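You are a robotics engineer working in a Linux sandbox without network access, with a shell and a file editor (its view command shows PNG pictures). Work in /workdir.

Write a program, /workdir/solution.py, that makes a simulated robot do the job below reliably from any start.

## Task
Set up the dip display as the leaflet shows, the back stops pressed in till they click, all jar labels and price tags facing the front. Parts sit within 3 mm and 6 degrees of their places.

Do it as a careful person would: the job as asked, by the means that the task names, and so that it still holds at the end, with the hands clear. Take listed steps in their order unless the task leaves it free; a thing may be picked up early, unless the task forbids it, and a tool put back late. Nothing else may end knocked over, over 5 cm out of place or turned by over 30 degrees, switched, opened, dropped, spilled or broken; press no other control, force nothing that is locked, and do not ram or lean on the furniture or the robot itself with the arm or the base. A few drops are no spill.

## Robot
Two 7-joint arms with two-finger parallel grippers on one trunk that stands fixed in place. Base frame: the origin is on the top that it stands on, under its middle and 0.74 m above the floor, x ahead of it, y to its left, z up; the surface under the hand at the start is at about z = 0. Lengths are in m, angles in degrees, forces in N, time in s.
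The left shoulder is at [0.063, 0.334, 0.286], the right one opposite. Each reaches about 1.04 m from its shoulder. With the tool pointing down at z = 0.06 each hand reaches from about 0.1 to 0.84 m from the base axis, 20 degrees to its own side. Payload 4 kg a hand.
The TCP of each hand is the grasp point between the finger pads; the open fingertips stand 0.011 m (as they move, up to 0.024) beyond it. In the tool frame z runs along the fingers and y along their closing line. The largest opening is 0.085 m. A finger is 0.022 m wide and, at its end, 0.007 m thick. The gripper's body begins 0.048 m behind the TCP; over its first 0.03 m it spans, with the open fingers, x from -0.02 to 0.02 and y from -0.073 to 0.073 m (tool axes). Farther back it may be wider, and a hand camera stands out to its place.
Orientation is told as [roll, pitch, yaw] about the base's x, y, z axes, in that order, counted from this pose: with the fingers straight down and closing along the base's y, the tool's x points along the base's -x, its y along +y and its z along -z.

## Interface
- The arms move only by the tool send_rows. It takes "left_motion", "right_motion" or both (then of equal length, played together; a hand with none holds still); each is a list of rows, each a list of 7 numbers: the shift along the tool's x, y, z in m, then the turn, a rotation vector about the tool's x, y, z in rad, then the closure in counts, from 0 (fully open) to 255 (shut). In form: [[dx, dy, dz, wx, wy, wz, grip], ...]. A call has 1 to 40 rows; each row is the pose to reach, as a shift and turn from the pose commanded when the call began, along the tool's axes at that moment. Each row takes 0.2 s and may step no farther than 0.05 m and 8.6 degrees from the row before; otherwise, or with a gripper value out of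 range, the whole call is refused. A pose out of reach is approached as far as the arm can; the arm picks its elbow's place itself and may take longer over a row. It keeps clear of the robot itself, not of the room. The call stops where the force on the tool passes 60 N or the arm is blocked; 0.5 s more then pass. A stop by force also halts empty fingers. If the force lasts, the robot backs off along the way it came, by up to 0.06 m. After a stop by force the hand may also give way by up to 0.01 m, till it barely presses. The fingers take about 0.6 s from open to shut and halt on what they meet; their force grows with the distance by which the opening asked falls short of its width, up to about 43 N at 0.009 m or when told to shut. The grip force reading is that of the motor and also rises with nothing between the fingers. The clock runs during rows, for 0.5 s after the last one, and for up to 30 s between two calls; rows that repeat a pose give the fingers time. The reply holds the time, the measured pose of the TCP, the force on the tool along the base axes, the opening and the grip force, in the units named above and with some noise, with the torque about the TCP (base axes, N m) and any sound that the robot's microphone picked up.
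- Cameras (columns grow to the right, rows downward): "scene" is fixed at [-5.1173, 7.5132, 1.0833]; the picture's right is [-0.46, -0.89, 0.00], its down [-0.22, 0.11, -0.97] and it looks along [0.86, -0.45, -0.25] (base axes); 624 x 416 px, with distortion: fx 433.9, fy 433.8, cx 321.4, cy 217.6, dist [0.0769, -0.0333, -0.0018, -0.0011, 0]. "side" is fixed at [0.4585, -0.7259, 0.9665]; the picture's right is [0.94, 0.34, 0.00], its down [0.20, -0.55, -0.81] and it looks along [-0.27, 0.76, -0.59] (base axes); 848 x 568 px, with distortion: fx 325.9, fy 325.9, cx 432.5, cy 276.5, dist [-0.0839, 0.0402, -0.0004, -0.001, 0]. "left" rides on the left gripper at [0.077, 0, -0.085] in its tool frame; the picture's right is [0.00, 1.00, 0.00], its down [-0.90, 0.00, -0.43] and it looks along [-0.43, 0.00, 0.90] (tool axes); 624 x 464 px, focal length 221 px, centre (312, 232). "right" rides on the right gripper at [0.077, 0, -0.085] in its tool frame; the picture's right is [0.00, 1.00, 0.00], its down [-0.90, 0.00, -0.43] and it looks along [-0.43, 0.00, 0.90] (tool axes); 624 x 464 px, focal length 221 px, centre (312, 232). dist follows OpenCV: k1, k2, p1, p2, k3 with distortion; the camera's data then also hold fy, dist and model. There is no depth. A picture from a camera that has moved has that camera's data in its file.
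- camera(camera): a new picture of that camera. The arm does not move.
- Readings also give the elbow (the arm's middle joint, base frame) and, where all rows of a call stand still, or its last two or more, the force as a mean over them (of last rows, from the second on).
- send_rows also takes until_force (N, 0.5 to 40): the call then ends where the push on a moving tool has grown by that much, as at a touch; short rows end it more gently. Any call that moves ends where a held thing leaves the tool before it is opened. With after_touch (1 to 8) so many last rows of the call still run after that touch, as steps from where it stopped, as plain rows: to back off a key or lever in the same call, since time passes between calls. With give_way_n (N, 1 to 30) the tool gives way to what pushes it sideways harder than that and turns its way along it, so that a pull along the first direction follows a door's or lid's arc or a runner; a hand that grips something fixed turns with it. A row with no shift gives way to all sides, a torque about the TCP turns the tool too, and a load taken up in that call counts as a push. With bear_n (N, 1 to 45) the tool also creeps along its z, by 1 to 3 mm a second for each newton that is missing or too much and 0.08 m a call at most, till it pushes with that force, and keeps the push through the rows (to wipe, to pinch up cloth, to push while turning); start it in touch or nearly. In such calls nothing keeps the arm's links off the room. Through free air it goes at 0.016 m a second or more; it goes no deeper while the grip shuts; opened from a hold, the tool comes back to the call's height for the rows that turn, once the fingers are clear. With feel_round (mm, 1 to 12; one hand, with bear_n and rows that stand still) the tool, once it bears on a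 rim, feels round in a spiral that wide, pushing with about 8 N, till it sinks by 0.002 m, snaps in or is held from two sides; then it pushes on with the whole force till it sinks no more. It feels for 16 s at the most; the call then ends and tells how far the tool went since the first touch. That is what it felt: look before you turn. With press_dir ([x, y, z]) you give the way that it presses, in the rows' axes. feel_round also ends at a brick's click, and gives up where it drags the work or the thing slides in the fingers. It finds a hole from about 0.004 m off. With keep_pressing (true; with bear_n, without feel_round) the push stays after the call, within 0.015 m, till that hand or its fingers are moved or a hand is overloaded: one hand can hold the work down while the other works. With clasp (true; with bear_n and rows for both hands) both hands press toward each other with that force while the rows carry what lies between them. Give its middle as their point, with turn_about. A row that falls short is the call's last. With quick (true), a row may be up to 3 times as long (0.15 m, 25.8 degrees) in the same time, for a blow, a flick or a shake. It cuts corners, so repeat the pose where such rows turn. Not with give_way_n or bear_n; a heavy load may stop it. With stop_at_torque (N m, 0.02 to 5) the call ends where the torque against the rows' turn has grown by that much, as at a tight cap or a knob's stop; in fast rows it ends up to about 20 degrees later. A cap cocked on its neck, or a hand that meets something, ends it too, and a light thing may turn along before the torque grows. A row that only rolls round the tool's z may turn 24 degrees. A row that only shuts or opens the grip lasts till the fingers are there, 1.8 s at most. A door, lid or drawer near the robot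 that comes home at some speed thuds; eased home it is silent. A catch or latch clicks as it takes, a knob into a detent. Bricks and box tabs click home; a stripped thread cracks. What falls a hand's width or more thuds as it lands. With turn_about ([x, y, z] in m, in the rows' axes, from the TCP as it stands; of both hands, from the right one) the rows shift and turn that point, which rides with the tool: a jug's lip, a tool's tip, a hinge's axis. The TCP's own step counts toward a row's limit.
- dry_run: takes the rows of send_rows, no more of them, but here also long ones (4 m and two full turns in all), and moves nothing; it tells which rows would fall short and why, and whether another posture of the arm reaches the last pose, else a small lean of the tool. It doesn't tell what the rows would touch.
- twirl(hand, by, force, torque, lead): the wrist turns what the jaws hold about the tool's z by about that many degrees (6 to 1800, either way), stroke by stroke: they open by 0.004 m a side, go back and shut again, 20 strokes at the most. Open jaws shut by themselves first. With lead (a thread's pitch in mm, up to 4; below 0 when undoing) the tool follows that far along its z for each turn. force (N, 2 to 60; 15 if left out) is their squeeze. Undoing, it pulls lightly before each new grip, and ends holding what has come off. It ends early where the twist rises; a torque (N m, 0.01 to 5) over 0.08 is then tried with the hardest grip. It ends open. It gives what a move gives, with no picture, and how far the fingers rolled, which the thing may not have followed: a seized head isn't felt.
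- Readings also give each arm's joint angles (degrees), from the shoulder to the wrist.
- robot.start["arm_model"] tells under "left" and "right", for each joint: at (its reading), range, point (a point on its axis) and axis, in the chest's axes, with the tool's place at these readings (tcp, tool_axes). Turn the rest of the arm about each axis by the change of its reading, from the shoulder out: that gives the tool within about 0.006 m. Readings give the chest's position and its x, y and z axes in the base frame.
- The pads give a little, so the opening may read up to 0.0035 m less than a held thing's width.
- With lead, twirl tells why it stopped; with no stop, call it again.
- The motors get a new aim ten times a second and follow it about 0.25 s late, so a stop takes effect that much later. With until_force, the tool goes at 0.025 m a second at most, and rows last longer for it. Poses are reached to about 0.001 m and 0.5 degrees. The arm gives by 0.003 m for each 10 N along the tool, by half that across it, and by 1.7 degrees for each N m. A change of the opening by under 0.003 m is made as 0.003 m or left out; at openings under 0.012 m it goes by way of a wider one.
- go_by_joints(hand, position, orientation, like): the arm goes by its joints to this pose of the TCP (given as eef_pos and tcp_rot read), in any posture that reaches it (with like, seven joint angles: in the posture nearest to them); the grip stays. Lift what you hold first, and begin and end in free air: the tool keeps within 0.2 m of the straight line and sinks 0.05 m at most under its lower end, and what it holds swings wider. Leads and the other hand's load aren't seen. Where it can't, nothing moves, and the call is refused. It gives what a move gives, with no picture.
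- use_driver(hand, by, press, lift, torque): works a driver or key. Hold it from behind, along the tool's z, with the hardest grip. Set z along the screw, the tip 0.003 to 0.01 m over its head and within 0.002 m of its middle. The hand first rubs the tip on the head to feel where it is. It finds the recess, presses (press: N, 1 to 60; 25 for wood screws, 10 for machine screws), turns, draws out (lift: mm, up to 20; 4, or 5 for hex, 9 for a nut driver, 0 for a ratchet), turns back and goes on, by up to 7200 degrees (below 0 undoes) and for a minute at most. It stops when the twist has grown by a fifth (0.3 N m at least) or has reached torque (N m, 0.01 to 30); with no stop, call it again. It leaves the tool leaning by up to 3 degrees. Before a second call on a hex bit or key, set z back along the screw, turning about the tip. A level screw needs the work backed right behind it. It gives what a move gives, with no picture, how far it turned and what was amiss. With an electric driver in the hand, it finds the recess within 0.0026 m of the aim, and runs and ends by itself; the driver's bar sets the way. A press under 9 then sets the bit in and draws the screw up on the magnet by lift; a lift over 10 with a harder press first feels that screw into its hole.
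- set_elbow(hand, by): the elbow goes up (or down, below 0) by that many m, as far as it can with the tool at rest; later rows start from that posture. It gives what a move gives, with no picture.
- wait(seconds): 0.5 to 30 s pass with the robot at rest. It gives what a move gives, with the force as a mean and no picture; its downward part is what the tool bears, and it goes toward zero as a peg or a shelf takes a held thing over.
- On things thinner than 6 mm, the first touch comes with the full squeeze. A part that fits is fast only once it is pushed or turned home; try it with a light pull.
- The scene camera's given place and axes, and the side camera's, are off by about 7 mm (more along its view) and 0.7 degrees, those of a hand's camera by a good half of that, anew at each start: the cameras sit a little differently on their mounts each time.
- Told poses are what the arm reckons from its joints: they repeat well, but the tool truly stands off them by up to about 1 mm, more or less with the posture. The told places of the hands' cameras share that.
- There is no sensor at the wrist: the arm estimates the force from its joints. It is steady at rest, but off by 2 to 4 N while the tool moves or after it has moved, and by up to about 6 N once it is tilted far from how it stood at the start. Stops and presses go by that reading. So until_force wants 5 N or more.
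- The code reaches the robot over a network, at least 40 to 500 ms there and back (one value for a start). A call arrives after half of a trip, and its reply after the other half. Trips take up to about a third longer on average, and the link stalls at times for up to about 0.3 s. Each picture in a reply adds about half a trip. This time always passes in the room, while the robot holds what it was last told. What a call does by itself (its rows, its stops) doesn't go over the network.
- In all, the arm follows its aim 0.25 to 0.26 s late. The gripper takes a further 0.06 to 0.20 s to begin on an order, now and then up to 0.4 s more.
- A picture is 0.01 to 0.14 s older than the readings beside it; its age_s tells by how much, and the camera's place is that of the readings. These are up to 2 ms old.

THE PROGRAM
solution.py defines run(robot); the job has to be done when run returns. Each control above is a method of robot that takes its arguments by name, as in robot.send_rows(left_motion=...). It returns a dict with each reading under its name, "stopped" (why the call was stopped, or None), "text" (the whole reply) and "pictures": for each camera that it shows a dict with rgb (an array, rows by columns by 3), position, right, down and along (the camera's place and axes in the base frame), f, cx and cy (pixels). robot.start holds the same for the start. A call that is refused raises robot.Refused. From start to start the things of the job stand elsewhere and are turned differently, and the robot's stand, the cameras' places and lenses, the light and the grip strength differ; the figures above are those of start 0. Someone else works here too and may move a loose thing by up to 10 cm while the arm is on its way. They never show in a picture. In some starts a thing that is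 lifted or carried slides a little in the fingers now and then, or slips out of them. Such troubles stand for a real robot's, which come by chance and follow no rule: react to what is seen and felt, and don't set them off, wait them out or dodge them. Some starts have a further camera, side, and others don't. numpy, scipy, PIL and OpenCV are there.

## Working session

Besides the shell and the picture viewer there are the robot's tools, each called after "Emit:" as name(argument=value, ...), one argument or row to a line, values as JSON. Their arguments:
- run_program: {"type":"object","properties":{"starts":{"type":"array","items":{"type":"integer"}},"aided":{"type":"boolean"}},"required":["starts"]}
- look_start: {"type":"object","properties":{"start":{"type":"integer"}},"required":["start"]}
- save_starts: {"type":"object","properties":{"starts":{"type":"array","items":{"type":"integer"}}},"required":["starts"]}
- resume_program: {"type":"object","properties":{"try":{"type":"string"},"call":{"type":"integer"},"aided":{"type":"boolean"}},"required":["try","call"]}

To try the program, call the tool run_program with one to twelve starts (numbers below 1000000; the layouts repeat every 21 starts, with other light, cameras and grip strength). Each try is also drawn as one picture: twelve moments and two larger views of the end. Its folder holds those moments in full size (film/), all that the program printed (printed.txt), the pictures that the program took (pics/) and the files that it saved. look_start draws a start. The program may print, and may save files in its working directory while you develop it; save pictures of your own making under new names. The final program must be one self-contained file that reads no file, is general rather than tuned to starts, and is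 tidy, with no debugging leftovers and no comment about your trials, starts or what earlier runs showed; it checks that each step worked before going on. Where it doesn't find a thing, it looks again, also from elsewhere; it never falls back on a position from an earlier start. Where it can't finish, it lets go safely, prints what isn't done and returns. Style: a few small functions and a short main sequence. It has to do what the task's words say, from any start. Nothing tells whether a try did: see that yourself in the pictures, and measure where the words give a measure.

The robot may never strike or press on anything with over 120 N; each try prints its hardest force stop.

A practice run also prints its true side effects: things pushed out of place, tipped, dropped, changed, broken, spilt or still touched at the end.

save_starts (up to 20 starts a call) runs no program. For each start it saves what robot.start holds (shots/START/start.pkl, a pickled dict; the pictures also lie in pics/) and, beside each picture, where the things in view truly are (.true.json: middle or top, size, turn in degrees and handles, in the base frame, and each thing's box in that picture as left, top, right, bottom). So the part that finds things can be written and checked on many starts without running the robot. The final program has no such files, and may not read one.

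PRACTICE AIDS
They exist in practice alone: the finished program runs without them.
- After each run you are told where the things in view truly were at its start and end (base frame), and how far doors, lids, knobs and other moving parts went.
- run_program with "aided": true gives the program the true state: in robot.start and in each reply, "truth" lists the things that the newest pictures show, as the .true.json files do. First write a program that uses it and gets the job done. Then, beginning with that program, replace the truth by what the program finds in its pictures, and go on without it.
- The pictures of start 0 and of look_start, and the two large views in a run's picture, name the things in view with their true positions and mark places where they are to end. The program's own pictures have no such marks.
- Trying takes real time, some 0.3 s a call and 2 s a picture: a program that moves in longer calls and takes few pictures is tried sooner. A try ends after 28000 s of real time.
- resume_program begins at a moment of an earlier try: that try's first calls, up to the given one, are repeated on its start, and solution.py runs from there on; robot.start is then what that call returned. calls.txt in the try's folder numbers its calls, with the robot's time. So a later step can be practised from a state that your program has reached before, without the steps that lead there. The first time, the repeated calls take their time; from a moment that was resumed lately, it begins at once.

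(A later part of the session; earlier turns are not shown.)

Emit:
run_program(
  starts=[84,87,112,100],
  aided=true,
)

```text
start 84: the program ran to its end; ended at 1269 s after 736 calls; force stops 0; side effects: none; picture: runs/028_start84/film.png
truly, at the start (base frame, m): lane divider middle [0.273, 0.416, 0.034], turned -84.0 degrees; lane divider middle [0.277, 0.38, 0.034], turned -84.0 degrees; lane divider middle [0.281, 0.344, 0.034], turned -84.0 degrees; lane divider middle [0.285, 0.309, 0.034], turned -84.0 degrees; front fence middle [0.269, 0.452, 0.023], turned 6.0 degrees; red price tag middle [0.149, -0.103, 0.026], turned -82.0 degrees; red bean curd jar middle [0.335, -0.195, 0.037], turned -130.0 degrees; red bean curd jar middle [0.423, -0.296, 0.037], turned -21.0 degrees; yellow price tag middle [0.159, -0.177, 0.026], turned -82.0 degrees; yellow sesame dip jar middle [0.334, -0.302, 0.037], turned -65.0 degrees; yellow sesame dip jar middle [0.433, -0.038, 0.037], turned -123.0 degrees; green price tag middle [0.17, -0.251, 0.026], turned -82.0 degrees; green chive dip jar middle [0.337, -0.103, 0.037], turned -31.0 degrees; green chive dip jar middle [0.431, -0.199, 0.037], turned -116.0 degrees; offer flag middle [0.241, -0.293, 0.083], turned 8.0 degrees; back stop middle [0.214, -0.094, 0.037], turned -82.0 degrees
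truly, at the end (base frame, m): lane divider middle [0.29, 0.202, 0.034], turned -90.0 degrees; lane divider middle [0.277, 0.381, 0.034], turned -84.0 degrees; lane divider middle [0.281, 0.344, 0.034], turned -84.0 degrees; lane divider middle [0.285, 0.309, 0.034], turned -84.0 degrees; front fence middle [0.283, 0.246, 0.006], turned 3.0 degrees; red price tag middle [0.176, 0.168, 0.026], turned 90.0 degrees; red bean curd jar middle [0.292, 0.167, 0.057], turned -89.0 degrees; red bean curd jar middle [0.423, -0.296, 0.037], turned -21.0 degrees; yellow price tag middle [0.159, -0.177, 0.026], turned -82.0 degrees; yellow sesame dip jar middle [0.334, -0.302, 0.037], turned -65.0 degrees; yellow sesame dip jar middle [0.433, -0.038, 0.037], turned -123.0 degrees; green price tag middle [0.17, -0.251, 0.026], turned -82.0 degrees; green chive dip jar middle [0.291, 0.033, 0.057], turned -89.0 degrees; green chive dip jar middle [0.431, -0.199, 0.037], turned -116.0 degrees; offer flag middle [0.37, 0.1, 0.084], turned 89.0 degrees; back stop middle [0.337, 0.168, 0.039], turned -90.0 degrees
END OK divider (array([0.6, 0.4, 0.2]), np.float64(0.0), 0)
END OK stop (array([ 0.6,  0.5, -0.1]), np.float64(0.1), 0)
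no hand can bring the fence to its place
no hand can bring the fence to its place
no hand can bring the fence to its place
no hand can bring the fence to its place
no hand can bring the fence to its place
no hand can bring the fence to its place
no hand can bring the fence to its place
no hand can bring the fence to its place
END FAIL fence too many mishaps
END OK green jar (array([-0. ,  0.5,  0.2]), np.float64(0.1), 0)
END OK red jar (array([ 0.8, -0.1,  0.2]), np.float64(1.1), 0)
END OK red tag (array([-0. , -0.5,  0.6]), np.float64(-179.9), 0)
the green jar is 2 mm out

start 87: the program ran to its end; ended at 206 s after 129 calls; force stops 0; side effects: none; picture: runs/028_start87/film.png
truly, at the start (base frame, m): lane divider middle [0.187, 0.523, 0.034], turned -91.0 degrees; lane divider middle [0.186, 0.487, 0.034], turned -91.0 degrees; lane divider middle [0.186, 0.451, 0.034], turned -91.0 degrees; lane divider middle [0.185, 0.415, 0.034], turned -91.0 degrees; front fence middle [0.188, 0.559, 0.023], turned -1.0 degrees; red bean curd jar middle [0.335, -0.095, 0.037], turned -130.0 degrees; red bean curd jar middle [0.492, -0.192, 0.037], turned -49.0 degrees; yellow sesame dip jar middle [0.339, -0.229, 0.037], turned -32.0 degrees; yellow sesame dip jar middle [0.42, -0.01, 0.037], turned -105.0 degrees; green chive dip jar middle [0.326, -0.008, 0.037], turned -33.0 degrees; green chive dip jar middle [0.42, -0.095, 0.037], turned -130.0 degrees; offer flag middle [0.229, -0.246, 0.083], turned 7.0 degrees; back stop middle [0.205, -0.046, 0.037], turned -83.0 degrees; back stop middle [0.214, -0.121, 0.037], turned -83.0 degrees; back stop middle [0.223, -0.195, 0.037], turned -83.0 degrees; leaflet middle [0.607, 0.186, 0.133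], turned -79.0 degrees
truly, at the end (base frame, m): lane divider middle [0.187, 0.523, 0.034], turned -91.0 degrees; lane divider middle [0.186, 0.487, 0.034], turned -91.0 degrees; lane divider middle [0.186, 0.451, 0.034], turned -91.0 degrees; lane divider middle [0.185, 0.415, 0.034], turned -91.0 degrees; front fence middle [0.188, 0.559, 0.023], turned -1.0 degrees; red price tag middle [0.14, -0.054, 0.026], turned -83.0 degrees; red bean curd jar middle [0.335, -0.095, 0.037], turned -130.0 degrees; red bean curd jar middle [0.492, -0.192, 0.037], turned -49.0 degrees; yellow price tag middle [0.149, -0.128, 0.026], turned -83.0 degrees; yellow sesame dip jar middle [0.339, -0.229, 0.037], turned -32.0 degrees; green price tag middle [0.158, -0.203, 0.026], turned -83.0 degrees; green chive dip jar middle [0.326, -0.008, 0.037], turned -33.0 degrees; offer flag middle [0.229, -0.246, 0.083], turned 7.0 degrees; back stop middle [0.205, -0.046, 0.037], turned -83.0 degrees; back stop middle [0.214, -0.121, 0.037], turned -83.0 degrees; back stop middle [0.223, -0.195, 0.037], turned -83.0 degrees
CRASH
END t=206 cpu=22 calls=129

start 112: the program ran to its end; ended at 209 s after 128 calls; force stops 0; side effects: none; picture: runs/028_start112/film.png
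truly, at the start (base frame, m): lane divider middle [0.186, 0.193, 0.034], turned -90.0 degrees; lane divider middle [0.186, 0.157, 0.034], turned -90.0 degrees; lane divider middle [0.186, 0.121, 0.034], turned -90.0 degrees; lane divider middle [0.186, 0.085, 0.034], turned -90.0 degrees; front fence middle [0.186, 0.229, 0.023], turned 0.0 degrees; red price tag middle [0.185, -0.346, 0.026], turned -94.0 degrees; red bean curd jar middle [0.335, -0.395, 0.037], turned -130.0 degrees; red bean curd jar middle [0.501, -0.439, 0.037], turned -10.0 degrees; yellow price tag middle [0.18, -0.421, 0.026], turned -94.0 degrees; yellow sesame dip jar middle [0.345, -0.492, 0.037], turned -63.0 degrees; yellow sesame dip jar middle [0.445, -0.303, 0.037], turned -115.0 degrees; green chive dip jar middle [0.338, -0.3, 0.037], turned -25.0 degrees; green chive dip jar middle [0.42, -0.395, 0.037], turned -130.0 degrees; offer flag middle [0.236, -0.551, 0.083], turned -4.0 degrees; back stop middle [0.25, -0.351, 0.037], turned -94.0 degrees; back stop middle [0.244, -0.425, 0.037], turned -94.0 degrees
truly, at the end (base frame, m): lane divider middle [0.186, 0.193, 0.034], turned -90.0 degrees; lane divider middle [0.186, 0.157, 0.034], turned -90.0 degrees; lane divider middle [0.186, 0.121, 0.034], turned -90.0 degrees; lane divider middle [0.186, 0.085, 0.034], turned -90.0 degrees; front fence middle [0.186, 0.229, 0.023], turned 0.0 degrees; red price tag middle [0.185, -0.346, 0.026], turned -94.0 degrees; red bean curd jar middle [0.335, -0.395, 0.037], turned -130.0 degrees; red bean curd jar middle [0.501, -0.439, 0.037], turned -10.0 degrees; yellow price tag middle [0.18, -0.421, 0.026], turned -94.0 degrees; yellow sesame dip jar middle [0.345, -0.492,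 0.037], turned -63.0 degrees; yellow sesame dip jar middle [0.445, -0.303, 0.037], turned -115.0 degrees; green price tag middle [0.174, -0.496, 0.026], turned -94.0 degrees; green chive dip jar middle [0.338, -0.3, 0.037], turned -25.0 degrees; green chive dip jar middle [0.42, -0.395, 0.037], turned -130.0 degrees; offer flag middle [0.236, -0.551, 0.083], turned -4.0 degrees; back stop middle [0.25, -0.351, 0.037], turned -94.0 degrees
CRASH
END t=209 cpu=25 calls=128

start 100: the program ran to its end; ended at 209 s after 125 calls; force stops 0; side effects: none; picture: runs/028_start100/film.png
truly, at the start (base frame, m): lane divider middle [0.239, 0.54, 0.034], turned -86.0 degrees; lane divider middle [0.242, 0.504, 0.034], turned -86.0 degrees; lane divider middle [0.245, 0.468, 0.034], turned -86.0 degrees; lane divider middle [0.248, 0.432, 0.034], turned -86.0 degrees; front fence middle [0.236, 0.576, 0.023], turned 4.0 degrees; red bean curd jar middle [0.285, -0.045, 0.037], turned -130.0 degrees; red bean curd jar middle [0.39, -0.146, 0.037], turned 3.0 degrees; yellow sesame dip jar middle [0.305, -0.16, 0.037], turned -53.0 degrees; yellow sesame dip jar middle [0.397, 0.1, 0.037], turned -100.0 degrees; green chive dip jar middle [0.263, 0.049, 0.037], turned -33.0 degrees; green chive dip jar middle [0.38, -0.048, 0.037], turned -95.0 degrees; offer flag middle [0.146, -0.142, 0.083], turned -8.0 degrees; back stop middle [0.176, 0.057, 0.037], turned -98.0 degrees; back stop middle [0.165, -0.017, 0.037], turned -98.0 degrees; back stop middle [0.154, -0.092, 0.037], turned -98.0 degrees; shelf fittings carton middle [0.605, 0.69, 0.065], turned -88.0 degrees
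truly, at the end (base frame, m): lane divider middle [0.239, 0.54, 0.034], turned -86.0 degrees; lane divider middle [0.242, 0.504, 0.034], turned -86.0 degrees; lane divider middle [0.245, 0.468, 0.034], turned -86.0 degrees; lane divider middle [0.248, 0.432, 0.034], turned -86.0 degrees; front fence middle [0.236, 0.576, 0.023], turned 4.0 degrees; red price tag middle [0.111, 0.066, 0.026], turned -98.0 degrees; red bean curd jar middle [0.285, -0.045, 0.037], turned -130.0 degrees; red bean curd jar middle [0.39, -0.146, 0.037], turned 3.0 degrees; yellow price tag middle [0.1, -0.008, 0.026], turned -98.0 degrees; yellow sesame dip jar middle [0.305, -0.16, 0.037], turned -53.0 degrees; yellow sesame dip jar middle [0.397, 0.1, 0.037], turned -100.0 degrees; green price tag middle [0.09, -0.082, 0.026], turned -98.0 degrees; green chive dip jar middle [0.263, 0.049, 0.037], turned -33.0 degrees; offer flag middle [0.146, -0.142, 0.083], turned -8.0 degrees; back stop middle [0.176, 0.057, 0.037], turned -98.0 degrees; back stop middle [0.165, -0.017, 0.037], turned -98.0 degrees
CRASH
END t=209 cpu=22 calls=125
```

```bash
cd /workdir; for s in 87 112 100; do grep "= discover\|!! discover\|= calib" runs/028_start$s/log.txt | sed 's/.*->//' | tr '\n' ';' | sed 's/  */ /g' | cut -c1-600; echo; done
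```

```text
 base@[286.9 203.9 0. ]/0 (1.6s); 0.865 (1.7s); rack@[187.3 487.2 0. ]/-1 (2.3s); board@[ 186.3 -134.6 0. ]/7 (3.4s); red jar@[334.2 -92. -0. ]/6 (1.4s); yellow jar@[ 339.2 -230.4 -0. ]/-0 (0.8s); green jar@[326.9 -8.3 -0. ]/-1 (1.1s); red jar@[ 491.9 -191.6 -0. ]/-1 (1.5s); yellow jar@[418.3 -8.4 -0. ]/4 (1.4s); !! discover: Trouble cannot find the green jar;

 base@[295.7 -97. -0. ]/0 (1.6s); 0.813 (1.7s); rack@[185.6 160.2 0. ]/1 (3.7s); board@[ 215.6 -434.3 0. ]/-4 (3.3s); red jar@[ 337.5 -396. 0. ]/3 (1.3s); yellow jar@[ 347.6 -492.9 0. ]/0 (1.4s); green jar@[ 419.2 -392.1 -0. ]/1 (1.2s); red jar@[ 503.2 -438.9 -0. ]/0 (1.4s); !! discover: Trouble cannot find the yellow jar;

 base@[234.6 251.1 0. ]/-0 (1.6s); 0.856 (1.9s); rack@[241.8 503. 0. ]/4 (2.3s); board@[133.3 -23.6 0. ]/-8 (3.4s); red jar@[284.3 -45.6 -0. ]/-1 (0.8s); yellow jar@[ 304.5 -158.9 -0. ]/-2 (1.4s); green jar@[262.4 49.1 -0. ]/-2 (0.8s); red jar@[ 389.8 -146.5 -0. ]/1 (0.8s); !! discover: Trouble cannot find the yellow jar;
```

```bash
cd /workdir; ls; wc -l src/*.py; ls runs | tail -20
```

```text
__pycache__
built.py
c_see_hue.py
cases.py
corner.pkl
dev.py
e1.py
e2.py
e3.py
e4.py
e5.py
e6.py
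e7.py
e8.py
ed.py
edge.py
fitbase.py
fmt.sh
kin.py
labels.npy
labels.pkl
lg.sh
lib0.py
m1.png
m2.png
m_new.png
m_old.png
meas1.py
meas2.py
mk.py
mkres.py
mount0R.pkl
o1.txt
o2.txt
pics
runs
shots
solution.py
src
src_bak1
src_bak2
src_bak3
src_bak4
start0
t1.py
t10.py
t11.py
t12.py
t13.py
t14.py
t15.py
t16.py
t17.py
t18.py
t19.py
t2.py
t20.py
t21.py
t22.py
t23.py
t24.py
t25.py
t26.py
t27.py
t28.py
t29.py
t3.py
t30.py
t31.py
t32.py
t33.py
t34.py
t35.py
t36.py
t37.py
t38.py
t39.py
t4.py
t40.py
t41.py
t42.py
t43.py
t44.py
t45.py
t46.py
t47.py
t48.py
t49.py
t5.py
t50.py
t51.py
t52.py
t53.py
t54.py
t55.py
t56.py
t58.py
t59.py
t6.py
t60.py
t7.py
t8.py
t9.py
tail_collect.py
tail_drop.py
tail_feel.py
tail_flag.py
tail_guard.py
tail_inject.py
tail_log.py
tail_res.py
tail_survey.py
tools.py
worlds.pkl
  341 src/a_geom.py
  253 src/b_arm.py
  373 src/c_see.py
  230 src/d_plan.py
  153 src/e_room.py
   47 src/e_s_find.py
  336 src/f_work.py
 1733 total
024_start44
024_start49
025_start44
025_start49
026_start64
026_start70
026_start73
026_start75
026_start77
026_start78
027_start84
027_start86
027_start89
027_start91
027_start94
027_start96
028_start100
028_start112
028_start84
028_start87
```

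```bash
cd /workdir; cat src/a_geom.py
```

```text
import collections
import contextlib
import functools
import itertools

import cv2
import numpy as np
from scipy.ndimage import maximum_filter
from scipy.optimize import least_squares, minimize
from scipy.spatial import ConvexHull
from scipy.spatial.transform import Rotation

MM = 0.001
X, Y, Z = np.eye(3)
inv = np.linalg.inv


class Trouble(Exception):
    """A step did not work."""


class Lost(Trouble):
    """A part is not where it was believed to be."""

    def __init__(self, part, how):
        super().__init__(f'the {part} {how}')
        self.part = part


# ---------------------------------------------------------------- poses

def pose(place=(0, 0, 0), turn=(0, 0, 0)):
    """4 x 4 pose from a place and a rotation matrix, or a rotation vector in degrees."""
    out = np.eye(4)
    out[:3, :3] = turn if np.ndim(turn) == 2 else cv2.Rodrigues(np.radians(np.array(turn, float)))[0]
    out[:3, 3] = place
    return out


def apply(a, points):
    return np.asarray(points) @ a[:3, :3].T + a[:3, 3]


def shifted(a, by):
    return pose(a[:3, 3] + by, a[:3, :3])


def twist(a):
    """Shift and rotation vector (rad) of a pose."""
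    return np.r_[a[:3, 3], cv2.Rodrigues(a[:3, :3].copy())[0].ravel()]


def untwist(six):
    return pose(six[:3], np.degrees(six[3:]))


def at_mm(x, y, z, yaw=0):
    return pose(np.array([x, y, z]) * MM, Z * yaw)


def apart(a, b):
    """Distance and angle (degrees) between two poses."""
    six = twist(inv(a) @ b)
    return np.linalg.norm(six[:3]), np.degrees(np.linalg.norm(six[3:]))


def unit(v):
    return v / np.linalg.norm(v, axis=-1, keepdims=True)


def heading(degrees):
    return np.array([np.cos(np.radians(degrees)), np.sin(np.radians(degrees)), 0])


def angle(a, b):
    return np.degrees(np.arccos(max(-1, min(1, a @ b / np.sqrt((a @ a) * (b @ b))))))


def frame(place, z, y):
    """The pose with this z axis and its y axis as near to `y` as can be."""
    z = unit(z)
    x = unit(np.cross(y, z))
    return pose(place, np.stack([x, np.cross(z, x), z], 1))


def yaw_of(a):
    return np.degrees(np.arctan2(a[1, 0], a[0, 0]))


# ---------------------------------------------------------------- shapes (mm; x to the back, z up)

TINTS = dict(table=(186, 178, 166), grey=(150, 157, 164), hole=(25, 25, 25), wood=(182, 138, 84),
             white=(222, 218, 212), black=(48, 46, 46), blue=(160, 180, 192), rail=(190, 50, 42), groove=(70, 10, 8),
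             red=(205, 58, 48), yellow=(222, 176, 70), green=(72, 150, 84), label=(215, 200, 175))
FILLINGS = dict(red=(110, 30, 22), yellow=(165, 115, 55), green=(60, 72, 28))
LANES = dict(red=68, yellow=0, green=-68)


class Solid:
    """A convex piece: its planes and points along its edges. One without a tint only blocks the view."""

    def __init__(self, corners, tint=None, spacing=4):
        corners = np.array(corners, float) * MM
        self.crisp = isinstance(tint, str) and tint != 'table'
        hull = ConvexHull(corners)
        _, first, face = np.unique(hull.equations.round(6) + 0.0, axis=0, return_index=True, return_inverse=True)
        self.planes = hull.equations[first]
        self.tint = np.array(TINTS.get(tint, tint) if tint else [np.nan] * 3, float)
        self.corners = corners[hull.vertices]
        points, along, faces = [], [], []
        for i, k in itertools.product(range(len(face)), range(3)):
            if face[i] < face[hull.neighbors[i, k]]:
                a, b = corners[np.delete(hull.simplices[i], k)]
                n = max(2, round(np.linalg.norm(b - a) / MM / spacing))
                points += [a + (b - a) * (j + 0.5) / n for j in range(n)]
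                along += [unit(b - a)] * n
                faces += [(face[i], face[hull.neighbors[i, k]])] * n
        self.points, self.along, self.faces = np.array(points), np.array(along), np.array(faces)


def span(size):
    return (-size, size) if np.isscalar(size) else size


def box(x, y, z, tint=None, spacing=4):
    """A box over three ranges; a single number stands for plus and minus that."""
    return Solid(list(itertools.product(span(x), span(y), span(z))), tint, spacing)


def slab(outline, half, tint):
    """An outline in x and z, as thick as 2 * half along y."""
    return Solid([(x, y, z) for x, z in outline for y in (-half, half)], tint)


def turned(profile, tint=None, sides=24, spacing=4):
    """A round solid from (radius, z) pairs."""
    return Solid([heading(360 * k / sides) * r + Z * z for r, z in profile for k in range(sides)], tint, spacing)


def slot(x, y, top, dx, dy, tint='hole'):
    return box((x - dx, x + dx), (y - dy, y + dy), (top - 0.5, top + 0.02), tint, 3)


@functools.cache
def shape(kind, colour=None):
    if kind == 'divider':
        outline = [(s * x, z) for s in (-1, 1) for x, z in ((80, 12), (80, 38), (76, 48), (66, 52))]
        return [slab(outline, 2, 'white')] + [box((x - 10, x + 10), 2, (0, 12), 'white') for x in (-55, 55)]
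    if kind == 'stop':
        return [box((-16, -13), 21.8, (12, 62), 'black', 3), box((-13, 15.5), 14, (12, 17), 'black', 3),
                slab([(-13, 17), (14, 17), (2, 56), (-13, 56)], 6, 'black'), box(8, 5, (0, 12), 'black', 3)]
    if kind == 'fence':
        return [box(2, 104, (0, 34), 'blue')]
    if kind == 'tag':
        return [box(4.5, 28, (0, 42), colour, 3), box((-4.6, -4.5), 24.5, (14, 36), 'white', 3)]
    if kind == 'flag':
        return [box(2, 40, (105, 155), 'yellow'), box(2.3, 6, (0, 105), 'white')]
    if kind == 'jar':
        return [turned([(23, 60), (23, 74)], colour),
                turned([(25, 0), (27, 3), (27, 50), (21, 60)], FILLINGS[colour])]
    if kind == 'base':
        return ([box(96, 120, (0, 20), 'grey', 6), box((-125, -96), 120, (0, 15), 'rail', 6),
                 slot(-87, 0, 20, 2.2, 104.2), slot(80, 0, 20, 2.6, 6.1)]
                + [slot(x, y, 20, 10.2, 2.2) for x in (-55, 55) for y in (-102, -34, 34, 102)]
                + [slot(47, y, 20, 8.2, 5.2) for y in (-68, 0, 68)]
                + [slot(-114, y, 15, 4.9, 28.4, 'groove') for y in (-68, 0, 68)]
                + [box(12, y, (0, 5)) for y in ((120, 142), (-142, -120))])
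    if kind == 'rack':
        return [box(115, 90, (0, 20), 'wood', 6)]
    if kind == 'board':
        return [box(55, 130, (0, 18), 'wood', 6)]
    if kind == 'table':
        return [box((-380, 460), 645, (-30, 0), 'table', 500)]
    if kind == 'backdrop':
        leaflet = [(200, 0), (460, 0), (460, 290), (335, 290)]
        return [box((245, 460), 900, (0, 135), 'table', 500), box((450, 500), 900, (0, 900), 'table', 500),
                Solid([(x, y, z) for x, z in leaflet for y in (-260, 260)], 'table', 500)]
    if kind == 'unknown':
        return [box(900, 1200, (0, 165), None, 900)]
    if kind == 'jar height':
        return [box(900, 1200, (0, 74), None, 900)]
    if kind == 'trunk':
        mast = [(x + a, b, z) for x, z in ((0, 0), (-170, 800)) for a in (-40, 30) for b in (-25, 25)]
        return [turned([(58, 0), (58, 50)], None, 12, 20), Solid(mast, None, 20)]
    if kind == 'column':
        return [turned([(radius, low), (radius, 55)], None, 36, 60) for radius, low in ((58, -286), (62, -60))]
    if kind == 'link':
        return [turned([(50, -40), (50, 420)], None, 8, 30)]
    raise KeyError(kind)


def knuckle(gap):
    """Place (y, z in mm) of the joint behind a finger pad at this opening."""
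    y = gap / MM / 2 + 7.5
    return y, np.sqrt(57.5 ** 2 - (y - 13.2) ** 2) - 77.3


def tip(gap):
    """How far the fingertips stand beyond the TCP."""
    return (knuckle(gap)[1] + 44.5) * MM


@functools.cache
def gripper(gap_mm):
    """The gripper's solids in the tool frame, the two pads first."""
    y, z = knuckle(gap_mm * MM)
    swing = np.arctan2(37, 44) - np.arctan2(y - 13.2, z + 77.3) - np.arctan2(6.1, 31.5)
    crank = 30.6 + 32.1 * np.cos(swing), 32.1 * np.sin(swing) - 83.3

    def link(side, *joints):
        return Solid([(s * half, side * (a + r * np.cos(t)), b + r * np.sin(t)) for (a, b), r, half in joints
                      for s in (-1, 1) for t in np.arange(8) * np.pi / 4])

    def block(side, half, ys, zs):
        return box(half, sorted(side * (y + v) for v in ys), [z + v for v in zs])

    solids = [block(s, 11, (-7.5, -1), (7, 44.5)) for s in (-1, 1)]
    for s in (-1, 1):
        solids += [block(s, 7.5, (-1, 5.5), (0, 38.5)),
                   link(s, ((y, z), 6, 13.5), ((y + 18, z - 6.5), 6, 13.5)),
                   link(s, ((y + 18, z - 6.5), 6, 13.5), (crank, 7, 13.5)),
                   link(s, ((y, z), 6, 14.5), ((13.2, -77.3), 7, 19.5)),
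                   link(s, (crank, 7, 13.5), ((30.6, -83.3), 9, 13.5))]
    palm = [(a * x, b * v, w) for x, v, w in ((12, 20, -48), (30, 42, -80), (38, 42, -105), (38, 42, -142))
            for a in (-1, 1) for b in (-1, 1)]
    return solids + [Solid(palm, spacing=8), box((-54, -30), 20, (-128, -84), spacing=8),
                     box((30, 80), 42, (-185, -135), spacing=10), turned([(46, -310), (42, -142)], None, 8, 15),
                     Solid([(x, v, w) for x, w in ((40, -130), (40, -110), (62, -90), (88, -79), (99, -102), (80, -122))
                            for v in (-22, 22)], spacing=8)]


class Body:
    """A thing in the room: its solids, where it is believed to be, and the holder that it stands in."""

    def __init__(self, kind, where, colour=None, solids=None):
        self.kind, self.pose, self.colour = kind, where, colour
        self.solids = solids or shape(kind, colour)
        self.holder = self.seat = None
        self.label = np.zeros((5, 360))

    def __str__(self):
        return f'{self.colour} {self.kind}' if self.colour else self.kind

    def at(self, where):
        return Body(self.kind, where, self.colour, self.solids)

    def plain(self):
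        """A copy of it without its white label or pole."""
        return Body(self.kind, self.pose, self.colour, self.solids[:1] if self.kind in ('tag', 'flag') else self.solids)

    def moved(self, shift, turn=(0, 0, 0)):
        """A copy of it, shifted and turned about its middle."""
        return self.at(pose(self.middle + shift, turn) @ shifted(self.pose, -self.middle))

    @property
    def upright(self):
        return self.pose[2, 2] > 0.99

    @property
    def size(self):
        return np.ptp(np.vstack([solid.corners for solid in self.solids]), axis=0)

    @property
    def middle(self):
        corners = np.vstack([solid.corners for solid in self.solids])
        return apply(self.pose, (corners.min(0) + corners.max(0)) / 2)

    def rests(self):
        """The ways in which it can stand or lie on a level top, about the origin; upright first."""
        turns = (Z * 0, Y * 90, X * 180) + (() if self.kind == 'jar' else (-Y * 90, X * 90, -X * 90))
        scenes = [Scene([self.at(pose(turn=turn))]) for turn in turns]
        return [pose(-(s.low.min(0) + s.high.max(0) * [1, 1, 0]) * [0.5, 0.5, 1], turn) for s, turn in zip(scenes, turns)]


# The leaflet's steps: the parts as they are to sit on the base.
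STEPS = [[Body('divider', at_mm(0, y, 8)) for y in (-102, -34, 34, 102)],
         [Body('stop', at_mm(47, y, 8)) for y in LANES.values()],
         [Body('fence', at_mm(-87, 0, 6))],
         [Body('jar', at_mm(1.5, y, 20), colour) for colour, y in LANES.items()],
         [Body('jar', at_mm(-55.5, y, 20), colour) for colour, y in LANES.items()],
         [Body('tag', at_mm(-114, y, 5), colour) for colour, y in LANES.items()],
         [Body('flag', at_mm(80, 0, 5))]]
SEATS = dict(base=sum(STEPS, []),
             rack=[Body('divider', at_mm(0, y, 8)) for y in (-72, -36, 0, 36)] + [Body('fence', at_mm(0, 72, 6, 90))],
             board=[Body('stop', at_mm(30, y, 6)) for y in (85, 10, -65)] + [Body('flag', at_mm(30, -115, 5, 90))]
             + [Body('tag', at_mm(-35, y, 5), colour) for colour, y in zip(LANES, (85, 10, -65))])


class Scene:
    """The solids of some bodies in the base frame, for clearances and lines of sight."""

    def __init__(self, bodies):
        self.solids = [s for b in bodies for s in b.solids]
        poses = [b.pose for b in bodies for _ in b.solids]
        self.planes = [s.planes @ inv(p) for s, p in zip(self.solids, poses)]
        corners = [apply(p, s.corners) for s, p in zip(self.solids, poses)]
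        self.low, self.high = np.array([c.min(0) for c in corners]), np.array([c.max(0) for c in corners])
        self.owners = [b for b in bodies for _ in b.solids]
        self.skin = np.vstack(corners + [apply(p, s.points) for s, p in zip(self.solids, poses)])

    def distance(self, points, most):
        """The least distance of the points from any solid, capped at `most`."""
        near = ((self.low < points.max(0) + most) & (self.high > points.min(0) - most)).all(1)
        for i in np.flatnonzero(near):
            close = points[((points > self.low[i] - most) & (points < self.high[i] + most)).all(1)]
            if len(close):
                most = min(most, (close @ self.planes[i][:, :3].T + self.planes[i][:, 3]).max(1).min())
            if most < -0.004:
                break
        return most

    def clearance(self, moving, where, most=0.02):
        """The gap between these solids and those of another scene at a pose, capped at `most`."""
        skin = apply(where, moving.skin)
        most = self.distance(skin, most)
        near = self.skin[((self.skin > skin.min(0) - most) & (self.skin < skin.max(0) + most)).all(1)]
        return moving.distance(apply(inv(where), near), most) if len(near) and most > -0.004 else most

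    def cast(self, eye, rays, skip=None):
        """For unit rays: distance to the first solid met, its index and its shaded tint."""
        depth, hit, tints = np.full(len(rays), np.inf), np.full(len(rays), -1), np.full((len(rays), 3), np.nan)
        middle, radius = (self.low + self.high) / 2 - eye, np.linalg.norm(self.high - self.low, axis=1) / 2
        within = (rays @ middle.T) ** 2 >= (middle ** 2).sum(1) - radius ** 2
        if skip is not None:
            within[np.arange(len(rays)), skip] = False
        for i in np.flatnonzero(within.any(0)):
            rows, planes = np.flatnonzero(within[:, i]), self.planes[i]
            slope = rays[rows] @ planes[:, :3].T + 1e-12
            t = -(planes[:, :3] @ eye + planes[:, 3]) / slope
            entry = np.where(slope < 0, t, -np.inf)
            first = entry.max(1)
            met = (first < np.where(slope > 0, t, np.inf).min(1)) & (first > 0.01) & (first < depth[rows])
            rows = rows[met]
            depth[rows], hit[rows] = first[met], i
            tints[rows] = shaded(self.solids[i].tint, planes[entry.argmax(1)[met], :3])
        return depth, hit, tints


def shaded(tint, normals):
    """The light comes from above: faces that look up are the brightest."""
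    return tint * (0.72 + 0.28 * normals[..., 2:3])
```

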